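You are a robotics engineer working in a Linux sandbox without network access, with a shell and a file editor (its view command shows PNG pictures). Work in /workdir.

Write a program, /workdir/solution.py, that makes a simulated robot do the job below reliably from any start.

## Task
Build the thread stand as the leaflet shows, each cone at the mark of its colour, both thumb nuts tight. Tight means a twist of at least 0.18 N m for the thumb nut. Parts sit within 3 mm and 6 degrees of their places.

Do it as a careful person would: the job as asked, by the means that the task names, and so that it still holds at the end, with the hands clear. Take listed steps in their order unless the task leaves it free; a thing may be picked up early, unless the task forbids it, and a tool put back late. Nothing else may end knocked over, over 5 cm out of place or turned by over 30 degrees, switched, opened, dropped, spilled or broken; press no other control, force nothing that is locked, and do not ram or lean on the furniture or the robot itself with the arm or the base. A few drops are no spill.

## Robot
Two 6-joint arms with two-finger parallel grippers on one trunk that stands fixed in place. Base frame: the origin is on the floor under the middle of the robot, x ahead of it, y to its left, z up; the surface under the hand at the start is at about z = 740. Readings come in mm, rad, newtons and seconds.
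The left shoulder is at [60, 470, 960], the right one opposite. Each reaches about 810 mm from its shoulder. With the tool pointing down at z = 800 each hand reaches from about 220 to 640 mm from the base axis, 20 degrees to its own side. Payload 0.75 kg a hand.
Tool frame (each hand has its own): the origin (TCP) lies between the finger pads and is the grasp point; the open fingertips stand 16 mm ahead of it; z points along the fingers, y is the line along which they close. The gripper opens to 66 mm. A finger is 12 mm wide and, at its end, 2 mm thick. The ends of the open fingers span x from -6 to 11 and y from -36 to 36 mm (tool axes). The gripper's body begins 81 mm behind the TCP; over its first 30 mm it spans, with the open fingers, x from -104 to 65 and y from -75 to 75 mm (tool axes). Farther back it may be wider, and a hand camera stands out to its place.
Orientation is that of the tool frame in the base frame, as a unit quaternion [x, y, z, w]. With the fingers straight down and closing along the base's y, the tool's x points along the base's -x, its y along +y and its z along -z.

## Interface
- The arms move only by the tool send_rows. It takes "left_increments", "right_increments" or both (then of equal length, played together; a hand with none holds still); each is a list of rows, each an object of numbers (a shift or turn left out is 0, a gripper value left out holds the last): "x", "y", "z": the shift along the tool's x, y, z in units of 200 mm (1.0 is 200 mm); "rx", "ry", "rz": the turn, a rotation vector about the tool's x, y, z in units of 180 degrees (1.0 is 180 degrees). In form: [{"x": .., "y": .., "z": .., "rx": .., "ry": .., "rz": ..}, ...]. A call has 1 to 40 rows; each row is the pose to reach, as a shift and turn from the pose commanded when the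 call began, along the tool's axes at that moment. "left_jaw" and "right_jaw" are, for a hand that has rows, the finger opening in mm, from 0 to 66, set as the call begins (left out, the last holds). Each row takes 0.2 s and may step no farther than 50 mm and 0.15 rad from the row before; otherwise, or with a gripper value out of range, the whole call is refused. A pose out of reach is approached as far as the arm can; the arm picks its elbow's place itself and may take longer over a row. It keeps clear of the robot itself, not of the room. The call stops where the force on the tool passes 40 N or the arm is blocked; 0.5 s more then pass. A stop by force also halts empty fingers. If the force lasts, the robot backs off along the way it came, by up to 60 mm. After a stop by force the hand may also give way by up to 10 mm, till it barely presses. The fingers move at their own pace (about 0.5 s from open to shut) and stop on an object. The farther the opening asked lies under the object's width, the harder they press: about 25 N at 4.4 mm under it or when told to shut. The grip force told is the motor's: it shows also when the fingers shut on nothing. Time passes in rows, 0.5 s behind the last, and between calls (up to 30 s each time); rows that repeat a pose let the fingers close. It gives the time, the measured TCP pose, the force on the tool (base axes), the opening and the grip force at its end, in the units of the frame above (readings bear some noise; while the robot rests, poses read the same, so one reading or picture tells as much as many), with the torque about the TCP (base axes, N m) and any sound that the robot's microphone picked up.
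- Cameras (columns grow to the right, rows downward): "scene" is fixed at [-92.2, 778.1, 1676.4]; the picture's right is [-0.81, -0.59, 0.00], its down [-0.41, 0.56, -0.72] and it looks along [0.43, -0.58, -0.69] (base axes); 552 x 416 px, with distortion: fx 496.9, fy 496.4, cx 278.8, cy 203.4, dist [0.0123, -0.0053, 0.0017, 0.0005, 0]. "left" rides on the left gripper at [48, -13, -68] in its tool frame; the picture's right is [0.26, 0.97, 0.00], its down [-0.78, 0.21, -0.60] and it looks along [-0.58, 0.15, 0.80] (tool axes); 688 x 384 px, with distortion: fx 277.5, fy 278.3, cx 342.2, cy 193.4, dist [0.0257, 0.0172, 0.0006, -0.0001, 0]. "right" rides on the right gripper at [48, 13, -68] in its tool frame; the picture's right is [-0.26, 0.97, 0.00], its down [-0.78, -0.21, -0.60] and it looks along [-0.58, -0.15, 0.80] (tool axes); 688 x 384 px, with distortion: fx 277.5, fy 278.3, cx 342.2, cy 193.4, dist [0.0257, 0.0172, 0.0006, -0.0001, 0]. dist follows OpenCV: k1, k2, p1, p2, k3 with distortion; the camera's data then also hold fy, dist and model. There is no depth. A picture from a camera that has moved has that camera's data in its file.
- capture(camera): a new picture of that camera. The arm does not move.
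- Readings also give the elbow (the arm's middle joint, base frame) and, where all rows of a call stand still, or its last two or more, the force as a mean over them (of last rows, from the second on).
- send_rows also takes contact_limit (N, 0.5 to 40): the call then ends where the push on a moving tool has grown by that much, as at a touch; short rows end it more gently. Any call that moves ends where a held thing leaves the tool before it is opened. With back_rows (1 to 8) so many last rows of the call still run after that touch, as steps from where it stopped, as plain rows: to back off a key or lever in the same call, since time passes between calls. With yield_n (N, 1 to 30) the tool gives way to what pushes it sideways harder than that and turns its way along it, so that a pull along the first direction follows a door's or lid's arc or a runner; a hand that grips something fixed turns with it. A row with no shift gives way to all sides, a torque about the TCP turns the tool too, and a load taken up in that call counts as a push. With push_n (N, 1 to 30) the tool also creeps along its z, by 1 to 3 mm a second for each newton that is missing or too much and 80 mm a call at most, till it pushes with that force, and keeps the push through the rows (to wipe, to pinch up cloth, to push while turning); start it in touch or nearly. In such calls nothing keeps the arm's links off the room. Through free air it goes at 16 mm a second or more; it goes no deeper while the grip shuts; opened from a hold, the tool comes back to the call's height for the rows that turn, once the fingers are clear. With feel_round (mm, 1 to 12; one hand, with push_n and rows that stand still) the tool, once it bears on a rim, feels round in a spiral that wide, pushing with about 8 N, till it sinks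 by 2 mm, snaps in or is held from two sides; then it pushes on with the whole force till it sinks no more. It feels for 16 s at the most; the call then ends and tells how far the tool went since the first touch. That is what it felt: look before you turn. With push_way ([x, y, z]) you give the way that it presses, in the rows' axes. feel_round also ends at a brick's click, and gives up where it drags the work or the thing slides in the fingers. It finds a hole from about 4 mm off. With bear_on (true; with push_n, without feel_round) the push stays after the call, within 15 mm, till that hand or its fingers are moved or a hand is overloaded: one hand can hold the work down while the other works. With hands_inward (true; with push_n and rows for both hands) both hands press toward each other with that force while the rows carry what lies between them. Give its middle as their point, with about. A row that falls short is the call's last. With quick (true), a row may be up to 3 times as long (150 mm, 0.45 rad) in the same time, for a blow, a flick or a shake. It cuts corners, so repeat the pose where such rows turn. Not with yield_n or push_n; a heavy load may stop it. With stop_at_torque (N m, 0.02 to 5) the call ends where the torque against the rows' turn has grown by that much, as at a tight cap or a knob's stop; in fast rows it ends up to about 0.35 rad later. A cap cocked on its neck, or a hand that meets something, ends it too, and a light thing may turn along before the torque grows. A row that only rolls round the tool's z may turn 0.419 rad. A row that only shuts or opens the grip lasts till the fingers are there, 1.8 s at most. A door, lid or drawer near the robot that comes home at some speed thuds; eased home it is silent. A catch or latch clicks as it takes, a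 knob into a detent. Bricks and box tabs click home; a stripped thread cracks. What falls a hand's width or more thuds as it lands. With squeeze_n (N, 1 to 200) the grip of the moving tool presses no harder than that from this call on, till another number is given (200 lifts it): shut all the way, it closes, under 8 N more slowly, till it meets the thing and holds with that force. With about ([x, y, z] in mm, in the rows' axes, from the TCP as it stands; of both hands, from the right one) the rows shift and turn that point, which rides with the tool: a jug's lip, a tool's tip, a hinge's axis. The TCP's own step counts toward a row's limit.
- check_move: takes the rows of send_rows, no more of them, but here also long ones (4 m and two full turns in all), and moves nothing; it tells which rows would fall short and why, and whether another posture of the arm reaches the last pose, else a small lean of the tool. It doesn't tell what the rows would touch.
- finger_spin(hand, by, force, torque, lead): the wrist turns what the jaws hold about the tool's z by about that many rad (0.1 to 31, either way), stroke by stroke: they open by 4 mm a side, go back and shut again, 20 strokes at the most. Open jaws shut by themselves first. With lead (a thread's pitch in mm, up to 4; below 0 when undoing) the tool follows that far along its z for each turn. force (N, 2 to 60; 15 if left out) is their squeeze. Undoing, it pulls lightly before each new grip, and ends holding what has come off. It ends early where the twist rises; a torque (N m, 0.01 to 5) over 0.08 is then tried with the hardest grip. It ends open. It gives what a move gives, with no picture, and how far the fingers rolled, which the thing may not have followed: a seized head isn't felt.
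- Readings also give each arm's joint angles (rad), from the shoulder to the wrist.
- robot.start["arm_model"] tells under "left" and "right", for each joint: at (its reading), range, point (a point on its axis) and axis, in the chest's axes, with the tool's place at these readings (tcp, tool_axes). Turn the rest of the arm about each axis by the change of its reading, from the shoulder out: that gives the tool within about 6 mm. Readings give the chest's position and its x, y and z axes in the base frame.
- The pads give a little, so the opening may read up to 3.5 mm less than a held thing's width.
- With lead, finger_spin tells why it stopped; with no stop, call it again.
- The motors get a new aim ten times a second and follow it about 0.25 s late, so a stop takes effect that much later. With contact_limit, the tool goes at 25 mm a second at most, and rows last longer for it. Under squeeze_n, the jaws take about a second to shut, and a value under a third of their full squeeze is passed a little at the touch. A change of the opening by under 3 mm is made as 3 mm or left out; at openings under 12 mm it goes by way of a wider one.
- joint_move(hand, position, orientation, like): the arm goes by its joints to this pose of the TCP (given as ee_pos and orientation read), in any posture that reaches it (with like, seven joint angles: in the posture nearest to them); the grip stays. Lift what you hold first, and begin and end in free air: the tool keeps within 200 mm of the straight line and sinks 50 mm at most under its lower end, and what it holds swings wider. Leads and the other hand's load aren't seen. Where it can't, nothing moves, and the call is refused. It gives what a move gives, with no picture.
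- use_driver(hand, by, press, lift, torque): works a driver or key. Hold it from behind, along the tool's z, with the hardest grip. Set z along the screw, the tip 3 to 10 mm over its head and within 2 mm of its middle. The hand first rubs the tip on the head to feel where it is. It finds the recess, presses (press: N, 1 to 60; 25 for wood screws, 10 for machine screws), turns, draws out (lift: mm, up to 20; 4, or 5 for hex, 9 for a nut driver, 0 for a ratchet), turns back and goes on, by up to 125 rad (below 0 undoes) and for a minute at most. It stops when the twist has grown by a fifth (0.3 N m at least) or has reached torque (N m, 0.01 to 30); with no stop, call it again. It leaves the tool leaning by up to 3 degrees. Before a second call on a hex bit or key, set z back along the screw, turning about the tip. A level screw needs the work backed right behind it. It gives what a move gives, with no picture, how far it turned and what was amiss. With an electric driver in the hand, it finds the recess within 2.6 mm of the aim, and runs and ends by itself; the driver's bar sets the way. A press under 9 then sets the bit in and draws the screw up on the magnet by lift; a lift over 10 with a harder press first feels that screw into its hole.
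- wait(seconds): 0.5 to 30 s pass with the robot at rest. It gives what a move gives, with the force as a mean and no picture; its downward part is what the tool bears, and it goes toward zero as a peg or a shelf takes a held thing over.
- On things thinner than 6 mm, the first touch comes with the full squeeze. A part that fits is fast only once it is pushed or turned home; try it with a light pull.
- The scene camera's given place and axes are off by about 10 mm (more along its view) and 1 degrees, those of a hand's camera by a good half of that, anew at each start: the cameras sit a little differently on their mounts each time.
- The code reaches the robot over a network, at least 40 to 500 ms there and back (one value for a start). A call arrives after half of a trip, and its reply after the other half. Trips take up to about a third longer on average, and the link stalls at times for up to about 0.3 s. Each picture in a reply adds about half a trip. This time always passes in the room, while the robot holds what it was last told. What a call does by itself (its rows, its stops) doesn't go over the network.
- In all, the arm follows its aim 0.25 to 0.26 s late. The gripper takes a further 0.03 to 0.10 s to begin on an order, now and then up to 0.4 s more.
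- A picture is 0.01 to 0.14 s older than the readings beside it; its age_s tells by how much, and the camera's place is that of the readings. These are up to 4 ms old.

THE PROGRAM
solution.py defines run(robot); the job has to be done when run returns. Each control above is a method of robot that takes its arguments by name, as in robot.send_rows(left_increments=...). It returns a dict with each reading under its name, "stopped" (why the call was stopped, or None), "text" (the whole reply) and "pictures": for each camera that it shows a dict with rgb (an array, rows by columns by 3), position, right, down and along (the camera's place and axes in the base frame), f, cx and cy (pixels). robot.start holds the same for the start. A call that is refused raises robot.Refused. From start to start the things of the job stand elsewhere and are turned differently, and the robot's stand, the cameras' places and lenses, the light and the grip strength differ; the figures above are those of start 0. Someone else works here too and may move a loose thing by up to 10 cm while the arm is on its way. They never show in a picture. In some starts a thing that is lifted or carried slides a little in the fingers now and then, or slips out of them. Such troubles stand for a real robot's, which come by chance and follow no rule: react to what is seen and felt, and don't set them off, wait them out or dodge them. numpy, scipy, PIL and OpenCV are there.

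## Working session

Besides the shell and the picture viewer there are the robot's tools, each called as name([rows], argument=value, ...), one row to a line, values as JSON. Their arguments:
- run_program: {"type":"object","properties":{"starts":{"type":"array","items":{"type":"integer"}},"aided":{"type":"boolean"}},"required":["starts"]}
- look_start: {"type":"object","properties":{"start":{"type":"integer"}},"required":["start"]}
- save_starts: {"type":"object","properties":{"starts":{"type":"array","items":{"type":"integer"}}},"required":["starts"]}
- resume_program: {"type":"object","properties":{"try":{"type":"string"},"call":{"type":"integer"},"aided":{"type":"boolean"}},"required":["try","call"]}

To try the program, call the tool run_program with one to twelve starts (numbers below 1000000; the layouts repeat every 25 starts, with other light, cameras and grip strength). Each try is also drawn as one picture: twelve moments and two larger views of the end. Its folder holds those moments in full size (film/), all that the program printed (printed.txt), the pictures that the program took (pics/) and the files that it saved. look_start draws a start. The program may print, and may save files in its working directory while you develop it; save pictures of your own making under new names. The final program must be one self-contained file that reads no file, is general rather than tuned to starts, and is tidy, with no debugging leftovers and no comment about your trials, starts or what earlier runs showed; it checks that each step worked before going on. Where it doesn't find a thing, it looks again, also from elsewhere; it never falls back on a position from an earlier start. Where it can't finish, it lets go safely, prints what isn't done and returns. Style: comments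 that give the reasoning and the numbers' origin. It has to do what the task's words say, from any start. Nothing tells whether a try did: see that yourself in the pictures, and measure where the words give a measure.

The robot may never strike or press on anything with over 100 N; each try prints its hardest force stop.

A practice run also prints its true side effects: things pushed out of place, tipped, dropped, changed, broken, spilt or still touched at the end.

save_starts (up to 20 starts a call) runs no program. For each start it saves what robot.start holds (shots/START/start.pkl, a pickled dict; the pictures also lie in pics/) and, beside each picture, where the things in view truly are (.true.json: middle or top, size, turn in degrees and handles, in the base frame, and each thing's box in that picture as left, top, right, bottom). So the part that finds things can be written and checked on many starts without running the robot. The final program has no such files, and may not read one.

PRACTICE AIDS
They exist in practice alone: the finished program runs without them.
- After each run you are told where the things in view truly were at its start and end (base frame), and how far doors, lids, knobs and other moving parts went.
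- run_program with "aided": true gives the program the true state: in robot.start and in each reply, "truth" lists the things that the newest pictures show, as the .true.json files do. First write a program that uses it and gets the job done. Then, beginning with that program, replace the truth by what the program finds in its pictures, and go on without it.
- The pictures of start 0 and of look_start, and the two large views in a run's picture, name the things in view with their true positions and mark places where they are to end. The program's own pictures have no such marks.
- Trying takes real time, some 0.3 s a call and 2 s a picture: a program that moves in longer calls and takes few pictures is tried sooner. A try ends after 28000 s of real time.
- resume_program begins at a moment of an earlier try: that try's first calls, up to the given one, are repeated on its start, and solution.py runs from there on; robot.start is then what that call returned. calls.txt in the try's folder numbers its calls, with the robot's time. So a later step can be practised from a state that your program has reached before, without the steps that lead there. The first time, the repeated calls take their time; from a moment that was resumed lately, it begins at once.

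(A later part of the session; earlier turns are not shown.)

```bash
cd /workdir; ls; wc -l src/*.py; cat src/a_geometry.py src/b_shapes.py
```

```text
old
pics
runs
shots
solution.py
src
start0
tools
v
  153 src/a_geometry.py
  299 src/b_shapes.py
  192 src/c_vision.py
   66 src/d_belief.py
  169 src/e_arm.py
  327 src/f_world.py
  232 src/g_plan.py
  188 src/h_handle.py
  137 src/i_job.py
 1763 total
import contextlib
import itertools

import cv2
import numpy as np
from scipy.sparse.csgraph import dijkstra
from scipy.spatial.distance import cdist
from scipy.spatial.transform import Rotation


# ----------------------------------------------------------------------------
# Poses and the arm's kinematics.  Lengths are mm, angles rad, poses 4 x 4.
# ----------------------------------------------------------------------------

TABLE_Z = 740.0
UP = np.array([0.0, 0.0, 1.0])
DEG = np.pi / 180

# Link lengths and joint ranges as robot.start["arm_model"] gives them.  Elbow and
# wrist stay bent a little: straight (0.196 and 0 rad), they would lose a freedom.
UPPER_ARM = np.array([59.55, 0.0, 300.0])
FOREARM = 300.0
WRIST_TO_TCP = 199.8
JOINT_LOW = np.array([-3.054, -1.815, 0.27, -3.054, 0.12, -3.054])
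JOINT_HIGH = np.array([3.054, 1.222, 3.107, 3.054, 2.199, 3.054])


def unit(v):
    return v / np.maximum(np.linalg.norm(v, axis=-1, keepdims=True), 1e-12)


def wrap(angle, period=2 * np.pi):
    return (angle + period / 2) % period - period / 2


def turn(axis, angle):
    """Rotation matrices about base axis 0, 1 or 2; angle may be an array."""
    c, s = np.cos(angle), np.sin(angle)
    i, j = (axis + 1) % 3, (axis + 2) % 3
    R = np.zeros(np.shape(angle) + (3, 3))
    R[..., axis, axis] = 1
    R[..., i, i], R[..., i, j], R[..., j, i], R[..., j, j] = c, -s, s, c
    return R


def pose(p=(0, 0, 0), R=np.eye(3)):
    p, R = np.asarray(p, float), np.asarray(R)
    T = np.zeros(np.broadcast_shapes(p.shape[:-1], R.shape[:-2]) + (4, 4))
    T[..., :3, :3], T[..., :3, 3], T[..., 3, 3] = R, p, 1
    return T


def inverse(T):
    Rt = np.swapaxes(T[..., :3, :3], -1, -2)
    return pose(-(Rt @ T[..., :3, 3:])[..., 0], Rt)


def apply(T, points):
    return np.asarray(points, float) @ np.swapaxes(T[..., :3, :3], -1, -2) + (
        T[:3, 3] if T.ndim == 2 else T[..., None, :3, 3])


def twist(v):
    """The pose that lies a small shift v[:3] and turn v[3:] from the origin."""
    return pose(v[:3], Rotation.from_rotvec(v[3:]).as_matrix())


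def untwist(T):
    return np.r_[T[:3, 3], Rotation.from_matrix(T[:3, :3]).as_rotvec()]


def adjoint(T):
    """Carries a twist from the frame T to the frame in which T is given."""
    R = T[:3, :3]
    return np.block([[R, np.cross(T[:3, 3], R.T).T], [np.zeros((3, 3)), R]])


def shifted(T, by):
    return pose(T[..., :3, 3] + by, T[..., :3, :3])


def raised(T, height):
    return shifted(T, np.multiply.outer(height, UP))


def backed(T, distance):
    """A tool pose, drawn back along its fingers."""
    return T @ pose(np.multiply.outer(distance, -UP))


def standing(x, y, z, yaw=0.0):
    return pose(np.stack(np.broadcast_arrays(x, y, z), -1), turn(2, yaw))


def yaw_of(T):
    return np.arctan2(T[1, 0], T[0, 0])


def tilt_of(T):
    return np.arccos(np.clip(T[2, 2], -1, 1))


def leaning(azimuth, lean):
    """Tool axes with the closing line level and the fingers pointing down,
    leaned toward the azimuth.  The camera is on the side they lean away from."""
    return turn(2, azimuth) @ turn(1, np.pi - np.asarray(lean))


def link_poses(q):
    """Elbow, wrist and tool pose in the shoulder's frame, for joint angles (..., 6)."""
    upper = turn(2, q[..., 0]) @ turn(1, q[..., 1])
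    fore = upper @ turn(1, q[..., 2])
    tool = fore @ turn(2, q[..., 3]) @ turn(1, q[..., 4]) @ turn(2, q[..., 5])
    elbow = upper @ UPPER_ARM
    wrist = elbow + FOREARM * fore[..., 2]
    return elbow, wrist, pose(wrist + WRIST_TO_TCP * tool[..., 2], tool)


def forward(q):
    return link_poses(q)[2]


def joints_for(T):
    """Joint angles for tool poses in the shoulder's frame, with the wrist pitched
    down.  Beyond the reach the arm comes out straight, which is out of range."""
    w = T[..., :3, 3] - WRIST_TO_TCP * T[..., :3, 2]
    upper, crank = np.linalg.norm(UPPER_ARM), np.arctan2(UPPER_ARM[0], UPPER_ARM[2])
    bend = np.arccos(np.clip(((w * w).sum(-1) - upper ** 2 - FOREARM ** 2) / (2 * upper * FOREARM), -1, 1))
    waist = np.arctan2(w[..., 1], w[..., 0])
    shoulder = (np.arctan2(np.hypot(w[..., 0], w[..., 1]), w[..., 2]) - crank
                - np.arctan2(FOREARM * np.sin(bend), upper + FOREARM * np.cos(bend)))
    fore = turn(2, waist) @ turn(1, shoulder + bend + crank)
    M = np.swapaxes(fore, -1, -2) @ T[..., :3, :3]
    return np.stack([waist, shoulder, bend + crank, np.arctan2(M[..., 1, 2], M[..., 0, 2]),
                     np.arccos(np.clip(M[..., 2, 2], -1, 1)),
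                     np.arctan2(M[..., 2, 1], -M[..., 2, 0])], -1)


def in_range(q, margin=0.0):
    return ((q > JOINT_LOW + margin) & (q < JOINT_HIGH - margin)).all(-1)


def jacobian(q):
    """The tool's twist, in its own frame, for each joint's turn."""
    moved = inverse(forward(q)) @ forward(q + 1e-4 * np.eye(6))
    return np.c_[moved[:, :3, 3], Rotation.from_matrix(moved[:, :3, :3]).as_rotvec()].T / 1e-4


def polyline(corners, count):
    """count points on each leg of a line through the corners, with the last corner."""
    corners = np.asarray(corners, float)
    legs = [np.linspace(a, b, count, endpoint=False) for a, b in zip(corners, corners[1:])]
    return np.vstack(legs + [corners[-1:]])
# ----------------------------------------------------------------------------
# Shapes: the edges that a camera can find on a part, and its solid bodies.
# ----------------------------------------------------------------------------

# How a face differs from what lies across its edge, as weights on R, G, B.
# White parts beat the wood most in blue, green ones fall short of it in red.
WHITE = (0.0, 0.2, 0.8)
LIT = (0.33, 0.34, 0.33)
DARK = (-0.45, -0.4, -0.15)
GREEN = (-1.0, 0.0, 0.0)
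ANY = (0.0, 0.0, 0.0)       # a change of colour, either way


class Shape:
    """Edges are kept as samples.  Each lies between a main face and a second
    one.  It is an outline where one of them is seen and a crease where both are."""

    def __init__(self):
        self.parts = []         # sampled edges
        self.flanks = []        # cone flanks, whose outline depends on the view
        self.boxes = []         # (low corner, high corner)
        self.drums = []         # (x, y, z low, z high, r low, r high)

    def add_edge(self, points, tangent, main, second, outline, crease):
        n = len(points)
        looks = [np.full(3, np.nan) if look is None else look for look in (outline, crease)]
        self.parts.append([np.broadcast_to(np.asarray(a, float), (n, 3))
                           for a in (points, tangent, main, second, *looks)])

    def line(self, a, b, main, second, outline, crease=None, step=4.0):
        a, b = np.array(a, float), np.array(b, float)
        n = int(np.clip(round(np.linalg.norm(b - a) / step), 4, 48))
        t = np.linspace(0.5, n - 0.5, n)[:, None] / n * 0.9 + 0.05
        self.add_edge(a + t * (b - a), unit(b - a), unit(np.array(main, float)),
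                      unit(np.array(second, float)), outline, crease)

    def ring(self, r, z, main, second, outline, crease=None, at=(0, 0), n=24):
        """A level circle; the faces' normals are given as (outward, upward).
        Each quarter counts as an edge of its own."""
        for a in np.split((np.arange(n) + 0.5) * 2 * np.pi / n, 4):
            out = np.c_[np.cos(a), np.sin(a), 0 * a]
            self.add_edge(r * out + (*at, z), np.cross(UP, out), unit(main[0] * out + main[1] * UP),
                          unit(second[0] * out + second[1] * UP), outline, crease)

    def frame(self, half_x, half_y, z, up, outline, crease=None, at=(0, 0), hole=False, step=4.0):
        """The four edges of a level face that looks up (1) or down (-1), or of a hole in it."""
        corners = np.array([(1, 1), (-1, 1), (-1, -1), (1, -1), (1, 1)]) * (half_x, half_y)
        for a, b in zip(corners, corners[1:]):
            wall = unit(np.r_[a + b, 0.0]) * (-1 if hole else 1)
            self.line((*(a + at), z), (*(b + at), z), up * UP, wall, outline, crease, step)

    def uprights(self, half_x, half_y, low, high, outline, crease, at=(0, 0), step=4.0):
        for sx, sy in ((1, 1), (-1, 1), (-1, -1), (1, -1)):
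            x, y = at[0] + sx * half_x, at[1] + sy * half_y
            self.line((x, y, low), (x, y, high), (sx, 0, 0), (0, sy, 0), outline, crease, step)

    def drum(self, low, high, r_low, r_high, look=None, at=(0, 0), n=6):
        self.drums.append((*at, low, high, r_low, r_high))
        if look is not None:
            self.flanks.append((*at, low, high, r_low, r_high, look, n))

    def box(self, half_x, half_y, low, high, at=(0, 0)):
        self.boxes.append((np.array([at[0] - half_x, at[1] - half_y, low]),
                           np.array([at[0] + half_x, at[1] + half_y, high])))

    def edges(self, eye):
        """The samples as seen from eye: points, tangents, a direction into the
        face that is seen, its look (NaN if the edge is hidden) and edge numbers."""
        points, tangent, main, second, outline, crease = (np.vstack(a) for a in zip(*self.parts))
        group = np.repeat(np.arange(len(self.parts)), [len(p[0]) for p in self.parts])
        ray = unit(eye - points)
        facing = np.c_[(main * ray).sum(1), (second * ray).sum(1)]
        sees_main, sees_second = (facing > 0.02).T
        # A face seen nearly edge-on puts two edges too close together to tell apart.
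        look = np.where((sees_main & sees_second)[:, None], crease, outline)
        look[~(sees_main | sees_second)] = np.nan
        own, other = (np.where(sees_main[:, None], a, b) for a, b in ((main, second), (second, main)))
        into = unit((own * other).sum(1)[:, None] * own - other)
        found = [(points, tangent, into, look, group)]
        for x, y, low, high, r_low, r_high, look, n in self.flanks:
            slope = (r_high - r_low) / (high - low)
            cosine = (r_low + slope * (eye[2] - low)) / max(np.hypot(eye[0] - x, eye[1] - y), 1e-6)
            z = np.linspace(low, high, 2 * n + 1)[1::2, None]
            for way in (1, -1):
                a = np.arctan2(eye[1] - y, eye[0] - x) + way * np.arccos(np.clip(cosine, -1, 1))
                out = np.array([np.cos(a), np.sin(a), 0])
                found.append(((x, y, 0) + (r_low + slope * (z - low)) * out + z * UP,
                              np.tile(unit(UP + slope * out), (n, 1)), np.tile(-out, (n, 1)),
                              np.tile(look if abs(cosine) < 0.97 else (np.nan,) * 3, (n, 1)),
                              np.full(n, len(self.parts) + len(found))))
        return [np.concatenate(a) for a in zip(*found)]

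    def hides(self, eye, points, margin):
        """Whether the body, grown by margin, cuts the lines from eye to points."""
        way = points - eye
        way = np.where(np.abs(way) < 1e-9, 1e-9, way)
        end = 1 - 1.5 / np.linalg.norm(way, axis=1)     # an edge does not hide itself
        hidden = np.zeros(len(points), bool)
        for low, high in self.boxes:
            a, b = (low - margin - eye) / way, (high + margin - eye) / way
            hidden |= np.maximum(np.minimum(a, b).max(1), 0) < np.minimum(np.maximum(a, b).min(1), end)
        for x, y, low, high, r_low, r_high in self.drums:
            a, b = (low - margin - eye[2]) / way[:, 2], (high + margin - eye[2]) / way[:, 2]
            start, stop = np.maximum(np.minimum(a, b), 0), np.minimum(np.maximum(a, b), end)
            slope = (r_high - r_low) / (high - low)
            r, dr, off = r_low + margin + slope * (eye[2] - low), slope * way[:, 2], eye[:2] - (x, y)
            square = (way[:, :2] ** 2).sum(1) - dr ** 2
            linear = way[:, :2] @ off - r * dr
            nearest = np.clip(-linear / np.where(square > 1e-9, square, 1e-9), start, np.maximum(stop, start))
            inside = [square * t * t + 2 * linear * t + off @ off - r * r < 0 for t in (start, stop, nearest)]
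            hidden |= (start < stop) & np.any(inside, 0)
        return hidden

    def distance(self, points):
        """From points (n x 3) to the nearest solid body; below 0 inside it."""
        beyond = [np.maximum(low - points, points - high) for low, high in self.boxes]
        for x, y, low, high, r_low, r_high in self.drums:
            radius = np.interp(points[:, 2], (low, high), (r_low, r_high))
            slant = (high - low) / np.hypot(high - low, r_high - r_low)
            beyond.append(np.c_[(np.hypot(points[:, 0] - x, points[:, 1] - y) - radius) * slant,
                                np.maximum(low - points[:, 2], points[:, 2] - high)])
        return np.min([np.linalg.norm(np.maximum(b, 0), axis=1) + np.minimum(b.max(1), 0) for b in beyond], 0)

    def hulls(self):
        """For each solid body, the points whose convex hull it is."""
        circle = turn(2, np.arange(12) * np.pi / 6)[:, :, 0]
        return ([np.array(list(itertools.product(*zip(low, high)))) for low, high in self.boxes]
                + [np.vstack([r_low * circle + (x, y, low), r_high * circle + (x, y, high)])
                   for x, y, low, high, r_low, r_high in self.drums])


# The parts, measured in calibrated close-ups.  Each stands on z = 0 with its middle
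# on the z axis; the foot's and the bar's length lies along y.
SPINDLES = (110.0, 0.0, -110.0)
SOCKETS = (187.0, -187.0)
PLATE_TOP, SOCKET_TOP, SPINDLE_TOP = 14.2, 38.8, 115.0
HUB_TOP, HOLDER_TOP, NUT_TOP = 20.5, 33.8, 18.3
POST_SHOULDER, POST_TOP = 215.0, 237.0
BAR_TOP, REST_TOP, RACK_FLOOR = 7.8, 14.0, 8.0
RACK_SLOTS = (30.0, -30.0)
BENCH_FRONT = -405.0        # from the leaflet's lower edge
TOP, BOTTOM, OUTSIDE, INSIDE = (0, 1), (0, -1), (1, 0), (-1, 0)


def foot_shape():
    s = Shape()
    s.box(57.9, 204.8, 0, PLATE_TOP)
    s.frame(57.9, 204.8, PLATE_TOP, 1, WHITE, WHITE, step=6)
    s.frame(57.9, 204.8, 4.3, -1, WHITE, step=9)
    for y in SPINDLES:
        s.drum(PLATE_TOP, SPINDLE_TOP - 2, 4, 4, ANY, (0, y), n=12)
        s.ring(3.2, SPINDLE_TOP - 1, TOP, OUTSIDE, WHITE, None, (0, y), n=8)
        for way in (1, -1):     # the ends of the colour mark on the front face
            end = y + 22 * way
            s.line((-57.9, end, 6.3), (-57.9, end, 12.2), (-1, 0, 0), (0.1, -way, 0), WHITE, WHITE, step=10)
    for y in SOCKETS:
        s.box(14, 14, PLATE_TOP, SOCKET_TOP - 3, (0, y))
        s.frame(9.5, 9.5, SOCKET_TOP - 2.5, 1, None, LIT, (0, y), hole=True, step=3)
    return s


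def dish_shape():
    s = Shape()
    s.drum(0, 3, 52.5, 52.5)
    s.drum(3, HUB_TOP, 10.5, 10.5)
    s.ring(53.7, 7.9, TOP, (1, -0.3), WHITE, WHITE, n=72)
    s.ring(10.5, HUB_TOP, TOP, OUTSIDE, None, LIT)
    s.ring(4.3, HUB_TOP, TOP, INSIDE, LIT, LIT, n=16)
    return s


def holder_shape():
    s = Shape()
    s.drum(0, 12, 14, 14, DARK, n=3)
    s.drum(12, HOLDER_TOP, 14, 10.8, DARK)
    s.ring(14, 0, BOTTOM, OUTSIDE, DARK)
    s.ring(14, 12, (1, 0.2), OUTSIDE, DARK)
    s.ring(10.8, HOLDER_TOP, TOP, (1, 0.2), DARK, LIT)
    s.ring(3.9, HOLDER_TOP, TOP, INSIDE, LIT, LIT, n=12)
    return s


def nut_shape():
    s = Shape()
    s.drum(0, 6, 8, 8)
    s.drum(6, NUT_TOP, 13.7, 13.7, DARK, n=4)
    s.ring(8, 0, BOTTOM, OUTSIDE, DARK, n=16)
    s.ring(13.4, 6, BOTTOM, OUTSIDE, DARK)
    s.ring(13.4, NUT_TOP, TOP, OUTSIDE, DARK, LIT)
    s.ring(2.9, NUT_TOP, TOP, INSIDE, LIT, LIT, n=12)
    return s


def post_shape():
    s = Shape()
    s.box(8, 8, 0, POST_SHOULDER)
    s.drum(POST_SHOULDER, POST_TOP - 1, 2.8, 2.8, ANY, n=5)
    for low, high in ((2, 70), (70, 140), (140, POST_SHOULDER)):
        s.uprights(8, 8, low, high, ANY, ANY, step=6)
    s.frame(8, 8, 0, -1, ANY, step=3)
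    s.frame(8, 8, POST_SHOULDER, 1, ANY, ANY, step=3)
    return s


def cone_shape():
    s = Shape()
    s.drum(0.3, 32, 46, 25.4, GREEN)
    s.drum(32, 141, 23.4, 23.4, ANY, n=14)
    s.drum(141, 164, 23.4, 15)
    s.drum(164, 174, 13.5, 11.3, GREEN, n=3)
    s.ring(46, 0.3, (1, 1), BOTTOM, GREEN, n=48)
    s.ring(9.2, 173.7, TOP, INSIDE, LIT, LIT, n=16)
    return s


def bar_shape():
    s = Shape()
    s.box(12, 201.9, 0, BAR_TOP)
    s.frame(12, 201.9, BAR_TOP, 1, WHITE, WHITE)
    s.frame(12, 201.9, 0, -1, WHITE, step=8)
    for y in SOCKETS:
        s.ring(3.4, BAR_TOP, TOP, INSIDE, WHITE, WHITE, (0, y), n=12)
    for y in SPINDLES:
        s.ring(2, BAR_TOP, TOP, INSIDE, WHITE, WHITE, (0, y), n=8)
    return s


def rack_shape():
    """The black block in which the posts wait."""
    s = Shape()
    s.box(52, 22, 0, RACK_FLOOR)
    s.frame(52, 22, RACK_FLOOR, 1, DARK)
    s.frame(52, 22, 0, -1, DARK)
    for x in RACK_SLOTS:
        s.box(14, 14, RACK_FLOOR, 32, (x, 0))
    return s


def rests_shape():
    """The two black blocks on which the bar waits."""
    s = Shape()
    for y in (70, -70):
        s.box(24, 16, 0, REST_TOP, (0, y))
    return s


def leaflet_shape():
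    """An A3 sheet that leans back by 28 degrees from its lower edge; its body is a stair."""
    s = Shape()
    face, top = turn(1, 28 * DEG) @ (-1, 0, 0), turn(1, 28 * DEG) @ (0, 0, 297)
    s.line((0, -210, 1), (0, 210, 1), face, -UP, WHITE, step=10)
    for y in (210, -210):
        s.line((0, y, 1), top / 2 + (0, y, 0), face, (40, y, 0), ANY, ANY, step=10)
    for x, _, z in np.arange(6)[:, None] / 6 * top:
        s.box(80 - x / 2, 210, z, z + top[2] / 6, (82 + x / 2, 0))
    return s


def surroundings_shape():
    """What to keep clear of, measured from the middle of the leaflet's lower edge."""
    s = Shape()
    for x, y, top in (((BENCH_FRONT, 600), (-2000, 2000), 0),   # the bench
                      ((-900, -460), (-2000, 2000), 95),        # the robot's platform
                      ((200, 600), (-2000, 2000), 900),         # the wall
                      ((-265, -115), (385, 540), 30),           # the left neighbour's tray,
                      ((-410, 0), (480, 1500), 40),             # small parts,
                      ((-280, 0), (540, 1500), 140),            # work
                      ((-45, 200), (385, 1500), 300),           # and leaflet
                      ((-410, 200), (-1500, -420), 60),         # the right neighbour's parts
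                      ((-20, 200), (-1500, -480), 300)):        # and leaflet
        s.box(np.ptp(x) / 2, np.ptp(y) / 2, -200, top, (np.mean(x), np.mean(y)))
    return s


def fingers_shape(gap):
    """The fingers' outline in the tool frame, as the hand's camera sees it."""
    s = Shape()
    for way in (1, -1):
        g = way * gap / 2
        s.line((8.1, g, 16), (-1.8, g, 16), (0, -way, 0), (0, 0, 1), DARK, step=1.5)
        s.line((-1.8, g, 16), (-21.9, g + 5.55 * way, -40), (0, -way, 0), (-1, 0, 0.25), DARK, step=2.5)
        s.line((8.1, g + 1.9 * way, 16), (14.4, g + 15.9 * way, -16), (1, 0, 0.25), (0, way, 0.4), DARK, step=1.5)
    return s


def hand_spheres(gap):
    """Spheres (x, y, z, r) that fill the hand, in the tool frame.  The sizes follow the
    task's figures and pictures of one hand by the other."""
    g = gap / 2
    rods = [[(0, 0, -105, 27), (0, 0, -200, 34)],                   # motor and wrist
            [(-45, 0, -115, 14), (-80, 0, -110, 28)],               # bracket with its box
            [(54, -14, -76, 14), (54, 14, -76, 14)],                # camera
            [(-8, -48, -84, 19), (-8, 48, -84, 19)], [(6, -48, -84, 19), (6, 48, -84, 19)]]     # rail
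    for way in (1, -1):
        for x in (-13, 10):
            rods.append([(x / 4 + 2, way * (g + 9), -10, 7), (x, way * (g + 17), -45, 12),
                         (x, way * (g + 22), -72, 15)])
        rods.append([(3, way * (g + 1), 16, 0), (3, way * (g + 4), 2, 0)])    # the tips, as points
    return np.vstack([polyline(rod, max(1, round(np.linalg.norm(np.subtract(*rod[:2])) / 22))) for rod in rods])
```

```bash
cd /workdir; cat src/e_arm.py src/f_world.py
```

```text
# ----------------------------------------------------------------------------
# One arm: where its tool truly is, and how to get it to a pose.
# ----------------------------------------------------------------------------

class Trouble(Exception):
    """A step did not work; the job may try it again."""


# The true tool follows the readings to 0.3 mm once the shoulder's place, the
# joints' zeros and the camera's mount are known.  Their spreads follow the task's
# figures: some millimetres and 2 to 6 degrees, and a good half of 10 mm and 1 degree.
SHOULDER_SPREAD = spread(6, 3, 0.4)
ZERO_SPREAD = np.diag([0.015, 0.010, 0.012, 0.035, 0.035, 0.030]) ** 2
MOUNT_SPREAD = spread(3.5, 6.5, 0.6, 0.8)
READING_NOISE = spread(0.2, 0.2, 0.06, 0.06)

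# A joint rests off its command by its sag, give or take its friction (rad).  Both grow with
# the lever at which the arm's weight acts on it (mm); the figures are fitted to free moves.
SAG = np.array([0, 6.8, 3.5, 15, 15, 0]) * 1e-5
FRICTION = np.array([3, 10, 6, 4, 4, 4]) * 1e-3
LOAD_FRICTION = np.array([0, 2.8, 0, 0, 0, 0]) * 1e-5

FULL_GAP = 66.0


class Arm(Frame):
    """The tool's frame.  Its six errors in the filter are the joints' zeros."""

    def __init__(self, robot, side, belief):
        self.robot, self.side = robot, side
        self.shoulder = pose(np.add(robot.start["chest position"], robot.start["arm_model"][side]["point"][1]))
        super().__init__(belief, Frame(belief, None, self.shoulder, SHOULDER_SPREAD), None, ZERO_SPREAD)
        self.zeros = np.zeros(6)
        self.read(robot.start)
        picture = robot.start["pictures"][side]
        axes = Rotation.from_matrix(np.array([picture[axis] for axis in ("right", "down", "along")]).T)
        mount = inverse(self.shoulder @ forward(self.q)) @ pose(picture["position"], axes.as_matrix())
        self.camera = Frame(belief, self, mount, MOUNT_SPREAD)
        self.aim, self.aim_known = self.q, False    # the commanded joint angles
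        self.extra_lag = np.zeros((2, 6))           # what this arm's own moves add to those figures
        self.load, self.held_gap = None, 0.0        # the part in the fingers, and their gap on it

    def correct(self, step):
        self.zeros = self.zeros + step

    def locate(self, q=None):
        q = (self.q if q is None else q) + self.zeros
        shoulder, J = self.parent.locate()
        J = adjoint(inverse(forward(q))) @ J
        J[:, self.block] += jacobian(q)
        return shoulder @ forward(q), J

    @property
    def pose(self):
        return self.tool(self.q)

    def tool(self, q):
        """The true tool poses at these joint readings."""
        return self.parent.pose @ forward(q + self.zeros)

    def joints(self, T):
        """The joint readings at which the tool truly is at these poses."""
        return joints_for(inverse(self.parent.pose) @ T) - self.zeros

    def spheres(self, q, gap, loaded=False):
        """Centres (..., n, 3) and radii of the spheres that fill the arm, and its load too."""
        elbow, wrist, tool = link_poses(q + self.zeros)
        hand = hand_spheres(gap)
        if loaded and self.load:
            hand = np.vstack([hand, np.insert(apply(self.load.local, self.load.kind.outline), 3, 2.0, 1)])
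        links = np.moveaxis(polyline([elbow / 2, elbow, (elbow + wrist) / 2, wrist], 4), 0, -2)
        centres = np.concatenate([apply(tool, hand[:, :3]), links], -2)
        return apply(self.parent.pose, centres), np.r_[hand[:, 3], polyline([[45], [55], [35], [35]], 4)[:, 0]]

    def read(self, reply):
        reading = {key[len(self.side) + 1:]: value for key, value in reply.items() if key.startswith(self.side)}
        T = pose(reading["ee_pos"], Rotation.from_quat(reading["orientation"]).as_matrix())
        self.q = joints_for(inverse(self.shoulder) @ T)
        self.gap, self.grip_force = reading["finger_gap"], reading["gripper_force"]
        self.force, self.torque = np.array(reading["wrist_force"]), np.array(reading["wrist_torque"])

    def lags(self, q):
        """How far the joints rest off their commands at q: after turning forward, and back."""
        elbow, wrist, tool = link_poses(q + 1e-4 * np.eye(7, 6, -1))
        height = 0.35 * elbow[:, 2] + 0.45 * wrist[:, 2] + 0.2 * tool[:, 2, 3]      # of the centre of mass
        lever = (height[0] - height[1:]) / 1e-4
        return np.sort(SAG * lever + np.outer((-1, 1), FRICTION + LOAD_FRICTION * np.abs(lever)) + self.extra_lag, 0)

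    def find_aim(self):
        """Rows count from the commanded pose, which a reading does not tell.  At the
        start and after a stop, a joint move to about the present pose fixes it."""
        if not self.aim_known:
            self.aim = np.clip(self.q - self.lags(self.q).mean(0), JOINT_LOW, JOINT_HIGH)
            T = self.shoulder @ forward(self.aim)
            self.read(self.robot.joint_move(hand=self.side, position=T[:3, 3].tolist(),
                                            orientation=Rotation.from_matrix(T[:3, :3]).as_quat().tolist()))
            self.aim_known = True

    def send(self, aims, jaw=None, **options):
        """Commands these joint angles row by row.  Gives the reason if the call stops."""
        rows = []
        for before, after in zip([self.aim, *aims], aims):     # a row may take 50 mm and 0.15 rad
            step = untwist(inverse(forward(before)) @ forward(after))
            count = int(max(np.linalg.norm(step[:3]) / 46, np.linalg.norm(step[3:]) / 0.14)) + 1
            rows += list(np.linspace(before, after, count + 1)[1:])
        if jaw is not None:
            options[self.side + "_jaw"] = float(jaw)
        while rows:
            back = inverse(forward(self.aim))
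            steps = np.array([untwist(back @ forward(q)) for q in rows[:40]])
            count = max(1, np.logical_and.accumulate(np.linalg.norm(steps[:, 3:], axis=1) < 2.8).sum())
            steps = steps[:count] / np.repeat([200, np.pi], 3)
            options[self.side + "_increments"] = [dict(zip(("x", "y", "z", "rx", "ry", "rz"), step))
                                                  for step in steps.tolist()]
            reply = self.robot.send_rows(**options)
            self.read(reply)
            self.aim, rows = rows[count - 1], rows[count:]
            if reply["stopped"]:
                self.aim, self.aim_known = self.q - self.lags(self.q).mean(0), False
                return reply["stopped"]
        return None

    def follow(self, path, free=True, hold=0, jaw=None, **options):
        """Moves the joints along a path, one row a point.  Each joint's command leads
        it by its friction.  A move that may touch something teaches nothing of that."""
        last, run, aims = self.q, np.zeros(6), []
        low, high = self.lags(last)
        lag = last - self.aim
        beyond = (lag - np.clip(lag, low, high)) * free
        strain = lag - beyond - (low + high) / 2
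        for q in path:
            low, high = self.lags(q)
            turned = strain - 3 * (q - last)        # the lead turns round within a short way
            strain = np.clip(turned, (low - high) / 2, (high - low) / 2)
            beyond = beyond * np.exp(-np.abs(q - last) / 0.03)
            run = np.clip(run + q - last, -0.025, 0.025)
            aims.append(np.clip(q - (low + high) / 2 - strain - beyond, JOINT_LOW - 0.05, JOINT_HIGH))
            last = q
        self.loosen(np.eye(6) * 3e-7 * np.abs(last - self.q).max())     # what the calibration leaves out
        stopped = self.send(aims + aims[-1:] * hold, jaw, **options)
        if self.load and self.gap < self.held_gap - 4:
            raise Trouble(f"the {self.load.kind.name} slipped out of the fingers")
        if stopped and free:
            raise Trouble(f"the {self.side} arm was stopped: {stopped}")
        if free and self.aim_known:
            surprise = np.clip(self.q - self.aim - self.lags(self.q), -0.012, 0.012)
            self.extra_lag += 0.3 * surprise * np.array([run > 0.02, run < -0.02])
        return stopped

    def line(self, goal, step):
        """Joint angles along the straight way to a pose, step mm apart at most."""
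        start = self.pose
        way = untwist(inverse(start) @ goal)
        count = int(max(np.linalg.norm(way[:3]), 200 * np.linalg.norm(way[3:])) / step) + 1
        path = self.joints(np.array([start @ twist(way * k / count) for k in range(1, count + 1)]))
        if not in_range(path, -0.03).all() or np.abs(np.diff([self.q, *path], axis=0)).max() > 1:
            raise Trouble(f"the {self.side} arm cannot go straight to {goal[:3, 3].round()}")
        return path

    def glide(self, goal, step=8.0, **options):
        return self.follow(self.line(goal, step), **options)

    def miss(self, goal, point):
        """How far a point of the tool is from its place at the goal, in the room's axes."""
        return apply(self.pose, point) - apply(goal, point)

    def set_jaw(self, gap, squeeze=200.0):
        """Opens or shuts the fingers and waits for them."""
        self.send([self.aim] * (5 if squeeze < 200 else 2), gap, squeeze_n=float(squeeze))
# ----------------------------------------------------------------------------
# The parts, and keeping track of them with the hands' cameras.
# ----------------------------------------------------------------------------

class Kind:
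    """What the parts of one kind share.  turns: how many turns about z leave it the
    same.  patch: the colour, height and half sizes (or radius) by which it is found."""

    def __init__(self, name, count, shape, turns, patch=None):
        self.name, self.count, self.shape, self.patch = name, count, shape, patch
        self.turns = standing(0, 0, 0, np.arange(turns) * 2 * np.pi / turns)
        self.round = turns == ROUND
        self.hulls = shape.hulls()
        points = np.vstack(self.hulls + [edge[0] for edge in shape.parts])
        self.outline = points[np.unique(np.round(points / 16), axis=0, return_index=True)[1]]
        self.radius, self.low, self.high = np.hypot(points[:, 0], points[:, 1]).max(), points.min(0), points.max(0)

    def level(self, shift):
        """The covariance of such a part that stands level and may be this far off."""
        return spread(shift, 0.05, 0.03, 0 if self.round else shift / max(self.radius, 30) / DEG)


ROUND = 24      # a round part is tried in steps of 15 degrees
FOOT = Kind("foot", 1, foot_shape(), 1, ("white", PLATE_TOP, 58, 205))
CONE = Kind("cone", 3, cone_shape(), ROUND, ("green", 8, 42))
RACK = Kind("post rack", 1, rack_shape(), 2, ("dark", 12, 52, 22))
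POST = Kind("post", 2, post_shape(), 4)
BAR = Kind("bar", 1, bar_shape(), 2, ("white", REST_TOP + BAR_TOP, 12, 202))
RESTS = Kind("bar rest", 1, rests_shape(), 2)
DISH = Kind("dish", 3, dish_shape(), ROUND, ("white", 7, 53))
HOLDER = Kind("holder", 3, holder_shape(), ROUND, ("dark", 15, 14))
NUT = Kind("thumb nut", 2, nut_shape(), ROUND, ("dark", 12, 13.5))
LEAFLET = Kind("leaflet", 1, leaflet_shape(), 1)
SURROUNDINGS = surroundings_shape()

# Parts are searched for on the whole bench between its front edge and the wall.
CELL = 3.0
BENCH_X, BENCH_Y = np.meshgrid(np.arange(215, 830, CELL), np.arange(-430, 650, CELL), indexing="ij")
# A part in view has 0.6 to 1 of its edges found, clutter about 0.2, and a nut taken for a holder 0.5.
UNSEEN, SEEN, SURE = 0.27, 0.42, 0.62
FINGER_NOISE = np.diag([1.2, 0.6, 1.8, 0.016, 0.016, 0.016]) ** 2      # their rounded edges are vague
POST_PLAY = spread(0.5, 0.2, 0.7, 1.5)                                  # in a slot or socket


class Part(Frame):
    def __init__(self, belief, kind):
        super().__init__(belief, None, np.eye(4), spread())
        self.kind, self.lost = kind, True
        self.slack = spread()       # how it may move unnoticed where it now is
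        self.colours = []           # views of its coloured spots: number, size in the picture, colour

    def stand(self, T, covariance):
        self.put(None, T, covariance)
        self.slack, self.lost = self.kind.level(3.0), False

    def colour(self, spot=0):
        """The median of the five largest views of a spot; None if it has not been seen."""
        views = sorted((view for view in self.colours if view[0] == spot), key=lambda view: view[1])[-5:]
        return np.median([view[2] for view in views], 0) if views else None


class Shot:
    """A picture of one hand's camera, with the state of the arms at that time."""

    def __init__(self, arm, q, other, view):
        self.arm, self.q, self.gap, self.view = arm, q, arm.gap, view
        self.other_arm = other.spheres(other.q, other.gap)
        self.fits, self.missed = {}, []

    def mask_fingers(self):
        covered, g = np.zeros_like(self.view.clear), self.gap / 2
        corners = np.array([(-1.8, g, 16), (8.1, g, 16), (8.1, g + 1.9, 16), (15.6, g + 19, -23),
                            (16.6, g + 60, -24), (-32, g + 90, -60), (-32, g + 8, -66), (-1.8, g, 16)])
        for way in (1, -1):
            uv = self.view.pixels(apply(inverse(self.arm.camera.local), polyline(corners * (1, way, 1), 12)))
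            cv2.fillPoly(covered, [np.clip(uv, -3000, 3000).round().astype(np.int32)], 1)
        self.view.clear = 1 - cv2.dilate(covered, np.ones((9, 9), np.uint8))

    @property
    def camera(self):
        return self.arm.tool(self.q) @ self.arm.camera.local

    def expect(self, frame):
        """A frame's pose as the camera has it, its twist for each error of the filter,
        and the covariances of that twist: by the readings' noise alone, and in all."""
        tool = self.arm.locate(self.q)
        (camera, own), (T, J) = self.arm.camera.locate(tool), tool if frame is self.arm else frame.locate()
        T = inverse(camera) @ T
        H = J - adjoint(inverse(T)) @ own
        carry = adjoint(inverse(self.arm.camera.local @ T))
        noise = FINGER_NOISE if frame is self.arm else carry @ READING_NOISE @ carry.T * (not frame.rides_on(self.arm))
        return T, H, noise, H @ frame.belief.covariance @ H.T + noise

    def absorb(self, frame, fit):
        T, H, noise, _ = self.expect(frame)
        frame.belief.update(H, fit.information, fit.pull_from(T), noise)
        self.fits[frame] = fit

    def hidden(self, points, parts):
        """Whether these parts or the other arm hide points given in the camera's frame."""
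        camera = self.camera
        centres, radii = apply(inverse(camera), self.other_arm[0]), self.other_arm[1]
        ahead = unit(points) @ centres.T
        along = np.clip(ahead, 0, np.linalg.norm(points, axis=1)[:, None])
        hidden = ((centres * centres).sum(1) - along * (2 * ahead - along) < radii ** 2).any(1)
        for part in parts:
            back = inverse(part.pose) @ camera
            hidden |= part.kind.shape.hides(back[:3, 3], apply(back, points), 0.8)
        return hidden

    def plain(self, points, parts):
        """Whether these points of the room are in plain view."""
        points = apply(inverse(self.camera), points)
        return (points[:, 2] > 30) & self.view.shows(self.view.pixels(points)) & ~self.hidden(points, parts)

    def measure(self, kind, T, covariance, parts):
        """Fits a kind of part near T (camera frame), where these parts don't hide it."""
        fit = self.view.fit(kind.shape, T, covariance, lambda points: self.hidden(points, parts))
        return fit if fit and fit.amount >= 5 else None

    def likeness(self, colour, parts):
        """For each pixel: how much it has this colour, judged against the wooden top
        (so whatever the light), and whether it is clear of the fingers and these parts."""
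        rgb = self.view.rgb
        red, green, blue = rgb[::4, ::4].reshape(-1, 3).T + 1
        wooden = (abs(blue / red - 0.53) < 0.19) & (abs(green / red - 0.77) < 0.15) & (red > 60)
        wood = np.median(np.c_[red, green, blue][wooden], 0) if wooden.sum() > 50 else (180, 145, 100)
        red, green, blue = np.moveaxis(rgb / wood, -1, 0)
        score = {"white": np.minimum((blue - 1.2) / 0.3, (red - 0.8) / 0.2), "green": (green - 1.5 * red) / 0.2,
                 "dark": (0.58 - np.maximum(red, green)) / 0.2}[colour]
        clear, back = self.view.clear.copy(), inverse(self.camera)
        for points in (apply(back @ part.pose, hull) for part in parts for hull in part.kind.hulls):
            if points[:, 2].min() > 10:
                uv = np.clip(self.view.pixels(points), -3000, 3000).round().astype(np.int32)
                cv2.fillConvexPoly(clear, cv2.convexHull(uv), 0)
        return np.clip(score, 0, 1).astype(np.float32) * clear, clear.astype(np.float32)


def patches(shots, kind, parts, bench, count):
    """The likeliest poses of a kind on the bench, by its colour patch in these shots.
    Each shot is laid on the plane of the patch, where all views of it coincide."""
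    colour, level, *size = kind.patch
    plane = np.dstack([BENCH_X, BENCH_Y, np.full_like(BENCH_X, TABLE_Z + level)])
    total, views = np.zeros((2, *BENCH_X.shape), np.float32)
    for shot in shots:
        points = apply(inverse(shot.camera), plane)
        uv = np.where(points[..., 2:] > 30, shot.view.pixels(points), -9).clip(-9, 1e4).astype(np.float32)
        score, clear = (cv2.remap(image, uv, None, cv2.INTER_LINEAR) for image in shot.likeness(colour, parts))
        total, views = total + score, views + clear
    maps = total / np.maximum(views, 1), np.minimum(views, 1)
    half = int((np.linalg.norm(size) + 20) / CELL)
    offsets = np.dstack(np.mgrid[-half:half + 1, -half:half + 1]) * CELL
    yaws = DEG * (np.zeros(1) if kind.round else np.arange(-90, 90, 8) if kind is RACK else np.arange(-42, 43, 1.5))
    ratings = np.zeros((len(yaws), *BENCH_X.shape), np.float32)
    for rating, yaw in zip(ratings, yaws):
        x, y = np.moveaxis(np.abs(offsets @ turn(2, yaw)[:2, :2]), -1, 0)
        beyond = np.hypot(x, y) - size[0] if kind.round else np.maximum(x - size[0], y - size[1])
        for sign, mask in ((1, beyond < 0), (-1, (beyond > 6) & (beyond < 18))):      # the patch, a band round it
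            kernel = (mask / mask.sum()).astype(np.float32)
            amount, shown = (cv2.filter2D(m, -1, kernel, borderType=cv2.BORDER_CONSTANT) for m in maps)
            rating += sign * amount / np.maximum(shown, 0.4)
    points = apply(inverse(bench), plane.reshape(-1, 3))
    free = ((SURROUNDINGS.distance(points) > 0) & (points[:, 0] > BENCH_FRONT + 12)).reshape(BENCH_X.shape)
    rating, best, poses = ratings.max(0) * free, ratings.argmax(0), []
    while len(poses) < count and rating.max() > 0.3:
        cell = np.unravel_index(rating.argmax(), rating.shape)
        poses.append(standing(BENCH_X[cell], BENCH_Y[cell], TABLE_Z + REST_TOP * (kind is BAR), yaws[best[cell]]))
        rating[np.hypot(BENCH_X - BENCH_X[cell], BENCH_Y - BENCH_Y[cell]) < 1.8 * min(size)] = 0
    return poses


class World:
    """Both arms and all parts.  A part is lost until a picture has shown it."""

    def __init__(self, robot):
        self.belief = Belief()
        self.left, self.right = self.arms = [Arm(robot, side, self.belief) for side in ("left", "right")]
        self.parts = [Part(self.belief, kind) for kind in (FOOT, CONE, RACK, POST, BAR, RESTS, DISH, HOLDER, NUT, LEAFLET)
                      for _ in range(kind.count)]
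        self.foot, self.rack, self.bar, self.rests, self.leaflet = (
            self.of(kind)[0] for kind in (FOOT, RACK, BAR, RESTS, LEAFLET))
        self.leaflet.stand(standing(650, 105, TABLE_Z), spread(60))     # at the back of the work place
        self.probe = Frame(self.belief, None, np.eye(4), spread())      # stands in for a part being tried
        self.open_view = {}                                             # each camera's view past open fingers

    def other(self, arm):
        return self.right if arm is self.left else self.left

    def of(self, kind):
        return [part for part in self.parts if part.kind is kind]

    def lost(self):
        return [part for part in self.parts if part.lost]

    def known(self, but=()):
        return [part for part in self.parts if not any(part.rides_on(other) for other in [*self.lost(), *but])]

    def shoot(self, arm, fingers=False):
        shot = Shot(arm, arm.q, self.other(arm), View(arm.robot.capture(camera=arm.side)["pictures"][arm.side]))
        if fingers:         # they tell how the camera sits on the hand
            T, _, _, covariance = shot.expect(arm)
            fit = shot.view.fit(fingers_shape(shot.gap), T, covariance)
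            if fit and fit.support > 0.55:
                shot.absorb(arm, fit)
        shot.mask_fingers()
        self.open_view.setdefault(arm, shot.view)
        return shot

    def match(self, shot, part):
        """Whether the shot shows the part about where it is believed; None if it can't tell."""
        T, _, _, tight = shot.expect(part)
        others = [other for other in self.known() if other is not part]
        fit = shot.measure(part.kind, T, tight + part.slack / 25, others)
        if fit is None:
            return None
        slack = part.slack
        # A held part may have slid far, and along a post most edges still fit then.
        for wider, good in ((slack, 0.85), (6 * slack, 0.8)) if part is shot.arm.load else ((slack, 0.6),):
            wide = fit.support < good and shot.measure(part.kind, T, tight + wider, others)
            if wide and wide.support > fit.support + 0.08:
                fit, slack = wide, wider
        if fit.support < SEEN:
            return False if fit.support < UNSEEN and fit.amount > 9 else None
        if fit.evidence(T, tight + slack) > fit.evidence(T, tight) + 2:        # it has moved
            part.loosen(slack)
        shot.absorb(part, fit)
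        self.note_colours(shot, part, others)
        return True

    def note_colours(self, shot, part, others):
        """Notes the colour of a cone's thread, or of each mark on the foot's front."""
        T = shot.expect(part)[0]
        eye = inverse(T)[:3, 3]
        if part.kind is FOOT:
            spots = [polyline([(-58, y - 14, 9.3), (-58, y + 14, 9.3)], 8) for y in SPINDLES]
        elif part.kind is CONE:
            spots = [23.4 * unit(eye * (1, 1, 0)) + polyline([55 * UP, 115 * UP], 8)]
        else:
            return
        for number, spot in enumerate(spots):
            uv = shot.view.pixels(apply(T, spot))
            size = np.linalg.norm(shot.view.pixels(apply(T, spot[4] + UP)) - uv[4])     # px for a mm of height
            clear = shot.plain(apply(part.pose, spot), others) & ~part.kind.shape.hides(eye, spot, -0.4)
            if clear.sum() > 5:
                part.colours.append((number, size, np.median(shot.view.colours(uv[clear]), 0) * shot.view.gain))

    def confirm(self, shots, kind, T, covariance):
        """How well the shots bear out a part near T, with the best shot and its fit."""
        self.probe.put(None, T, covariance)
        others, fits = [part for part in self.known() if kind is not FOOT or part is not self.foot], []
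        for shot in shots:
            seen, _, _, wide = shot.expect(self.probe)
            fits.append((shot, shot.measure(kind, seen, wide, others)))
        fits = [(shot, fit) for shot, fit in fits if fit]
        if not fits:
            return 0, None, None
        support = np.average([fit.support for _, fit in fits], weights=[fit.amount for _, fit in fits])
        return support, *max(fits, key=lambda pair: (pair[1].support - UNSEEN) * pair[1].amount)

    def anchor(self, shot):
        """An arm's first pictures may be centimetres off.  The foot, found in one by its
        colour, ties that arm to the other."""
        for T in patches([shot], FOOT, [], self.leaflet.pose, 1):
            support, _, fit = self.confirm([shot], FOOT, T, FOOT.level(5))
            if support > SEEN and fit.amount > 25:
                if self.foot.lost:
                    self.foot.stand(T, FOOT.level(40))
                shot.absorb(self.foot, fit)
                return True
        return False

    def find(self, shots):
        """Searches the shots for all lost parts, the large ones first: they hide the rest."""
        for kinds in ([FOOT], [CONE], [RACK], [POST], [BAR], [DISH], [HOLDER, NUT]):
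            lost = [part for part in self.lost() if part.kind in kinds]
            if not lost or kinds == [POST] and self.rack.lost:
                continue
            if kinds == [POST]:
                poses, covariance = [self.rack.pose @ pose((x, 0, RACK_FLOOR)) for x in RACK_SLOTS], 3 * POST_PLAY
            else:
                poses = patches(shots, kinds[0], self.known(), self.leaflet.pose, len(lost) + 2)
                covariance = kinds[0].level(5)
            trials = [max(((*self.confirm(shots, kind, T, covariance), kind, T) for kind in kinds),
                          key=lambda trial: trial[0]) for T in poses]
            trials = [trial for trial in trials if trial[0] > (SURE if NUT in kinds else SEEN)]
            for _, best, fit, kind, T in sorted(trials, key=lambda trial: (UNSEEN - trial[0]) * trial[2].amount ** 0.5):
                part = next((part for part in lost if part.lost and part.kind is kind), None)
                rivals = [other for other in self.known() if other.kind in kinds]
                if part and all(np.linalg.norm((other.pose - T)[:3, 3]) > 1.5 * kind.radius for other in rivals):
                    self.restore(part, T)
                    best.absorb(part, fit)
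                    for shot in shots:
                        if shot is not best:
                            self.match(shot, part)

    def restore(self, part, T):
        part.stand(T, part.kind.level(20))
        if part.kind is CONE:
            part.colours = []
        if part.kind is POST:
            part.put(self.rack, inverse(self.rack.pose) @ T, POST_PLAY)
            part.slack = POST_PLAY
        if part.kind is BAR:
            self.rests.stand(raised(T, -REST_TOP), spread())

    def refilter(self, shots):
        """The first updates were made about poses that were far off.  This forgets what
        they taught, starts from where they led, and takes in all the shots anew."""
        for shot in shots:
            for part in self.known([self.rests]):
                self.match(shot, part)
        for frame in self.belief.frames:
            frame.put(frame.parent, frame.local, frame.prior)
        for shot in shots:
            for frame, fit in list(shot.fits.items()):
                shot.absorb(frame, fit)

    def look(self, arm):
        """Takes a picture and refines all that it shows.  A loose part that has gone from
        its place is lost, unless the same picture shows where it now is."""
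        shot = self.shoot(arm)
        parts = sorted(self.known([self.rests]), key=lambda part: not part.rides_on(arm))
        shot.missed = [part for part in parts if self.match(shot, part) is False]
        for part in shot.missed:
            part.lost = part.parent is None and part is not self.leaflet
        self.find([shot])
        return shot
```

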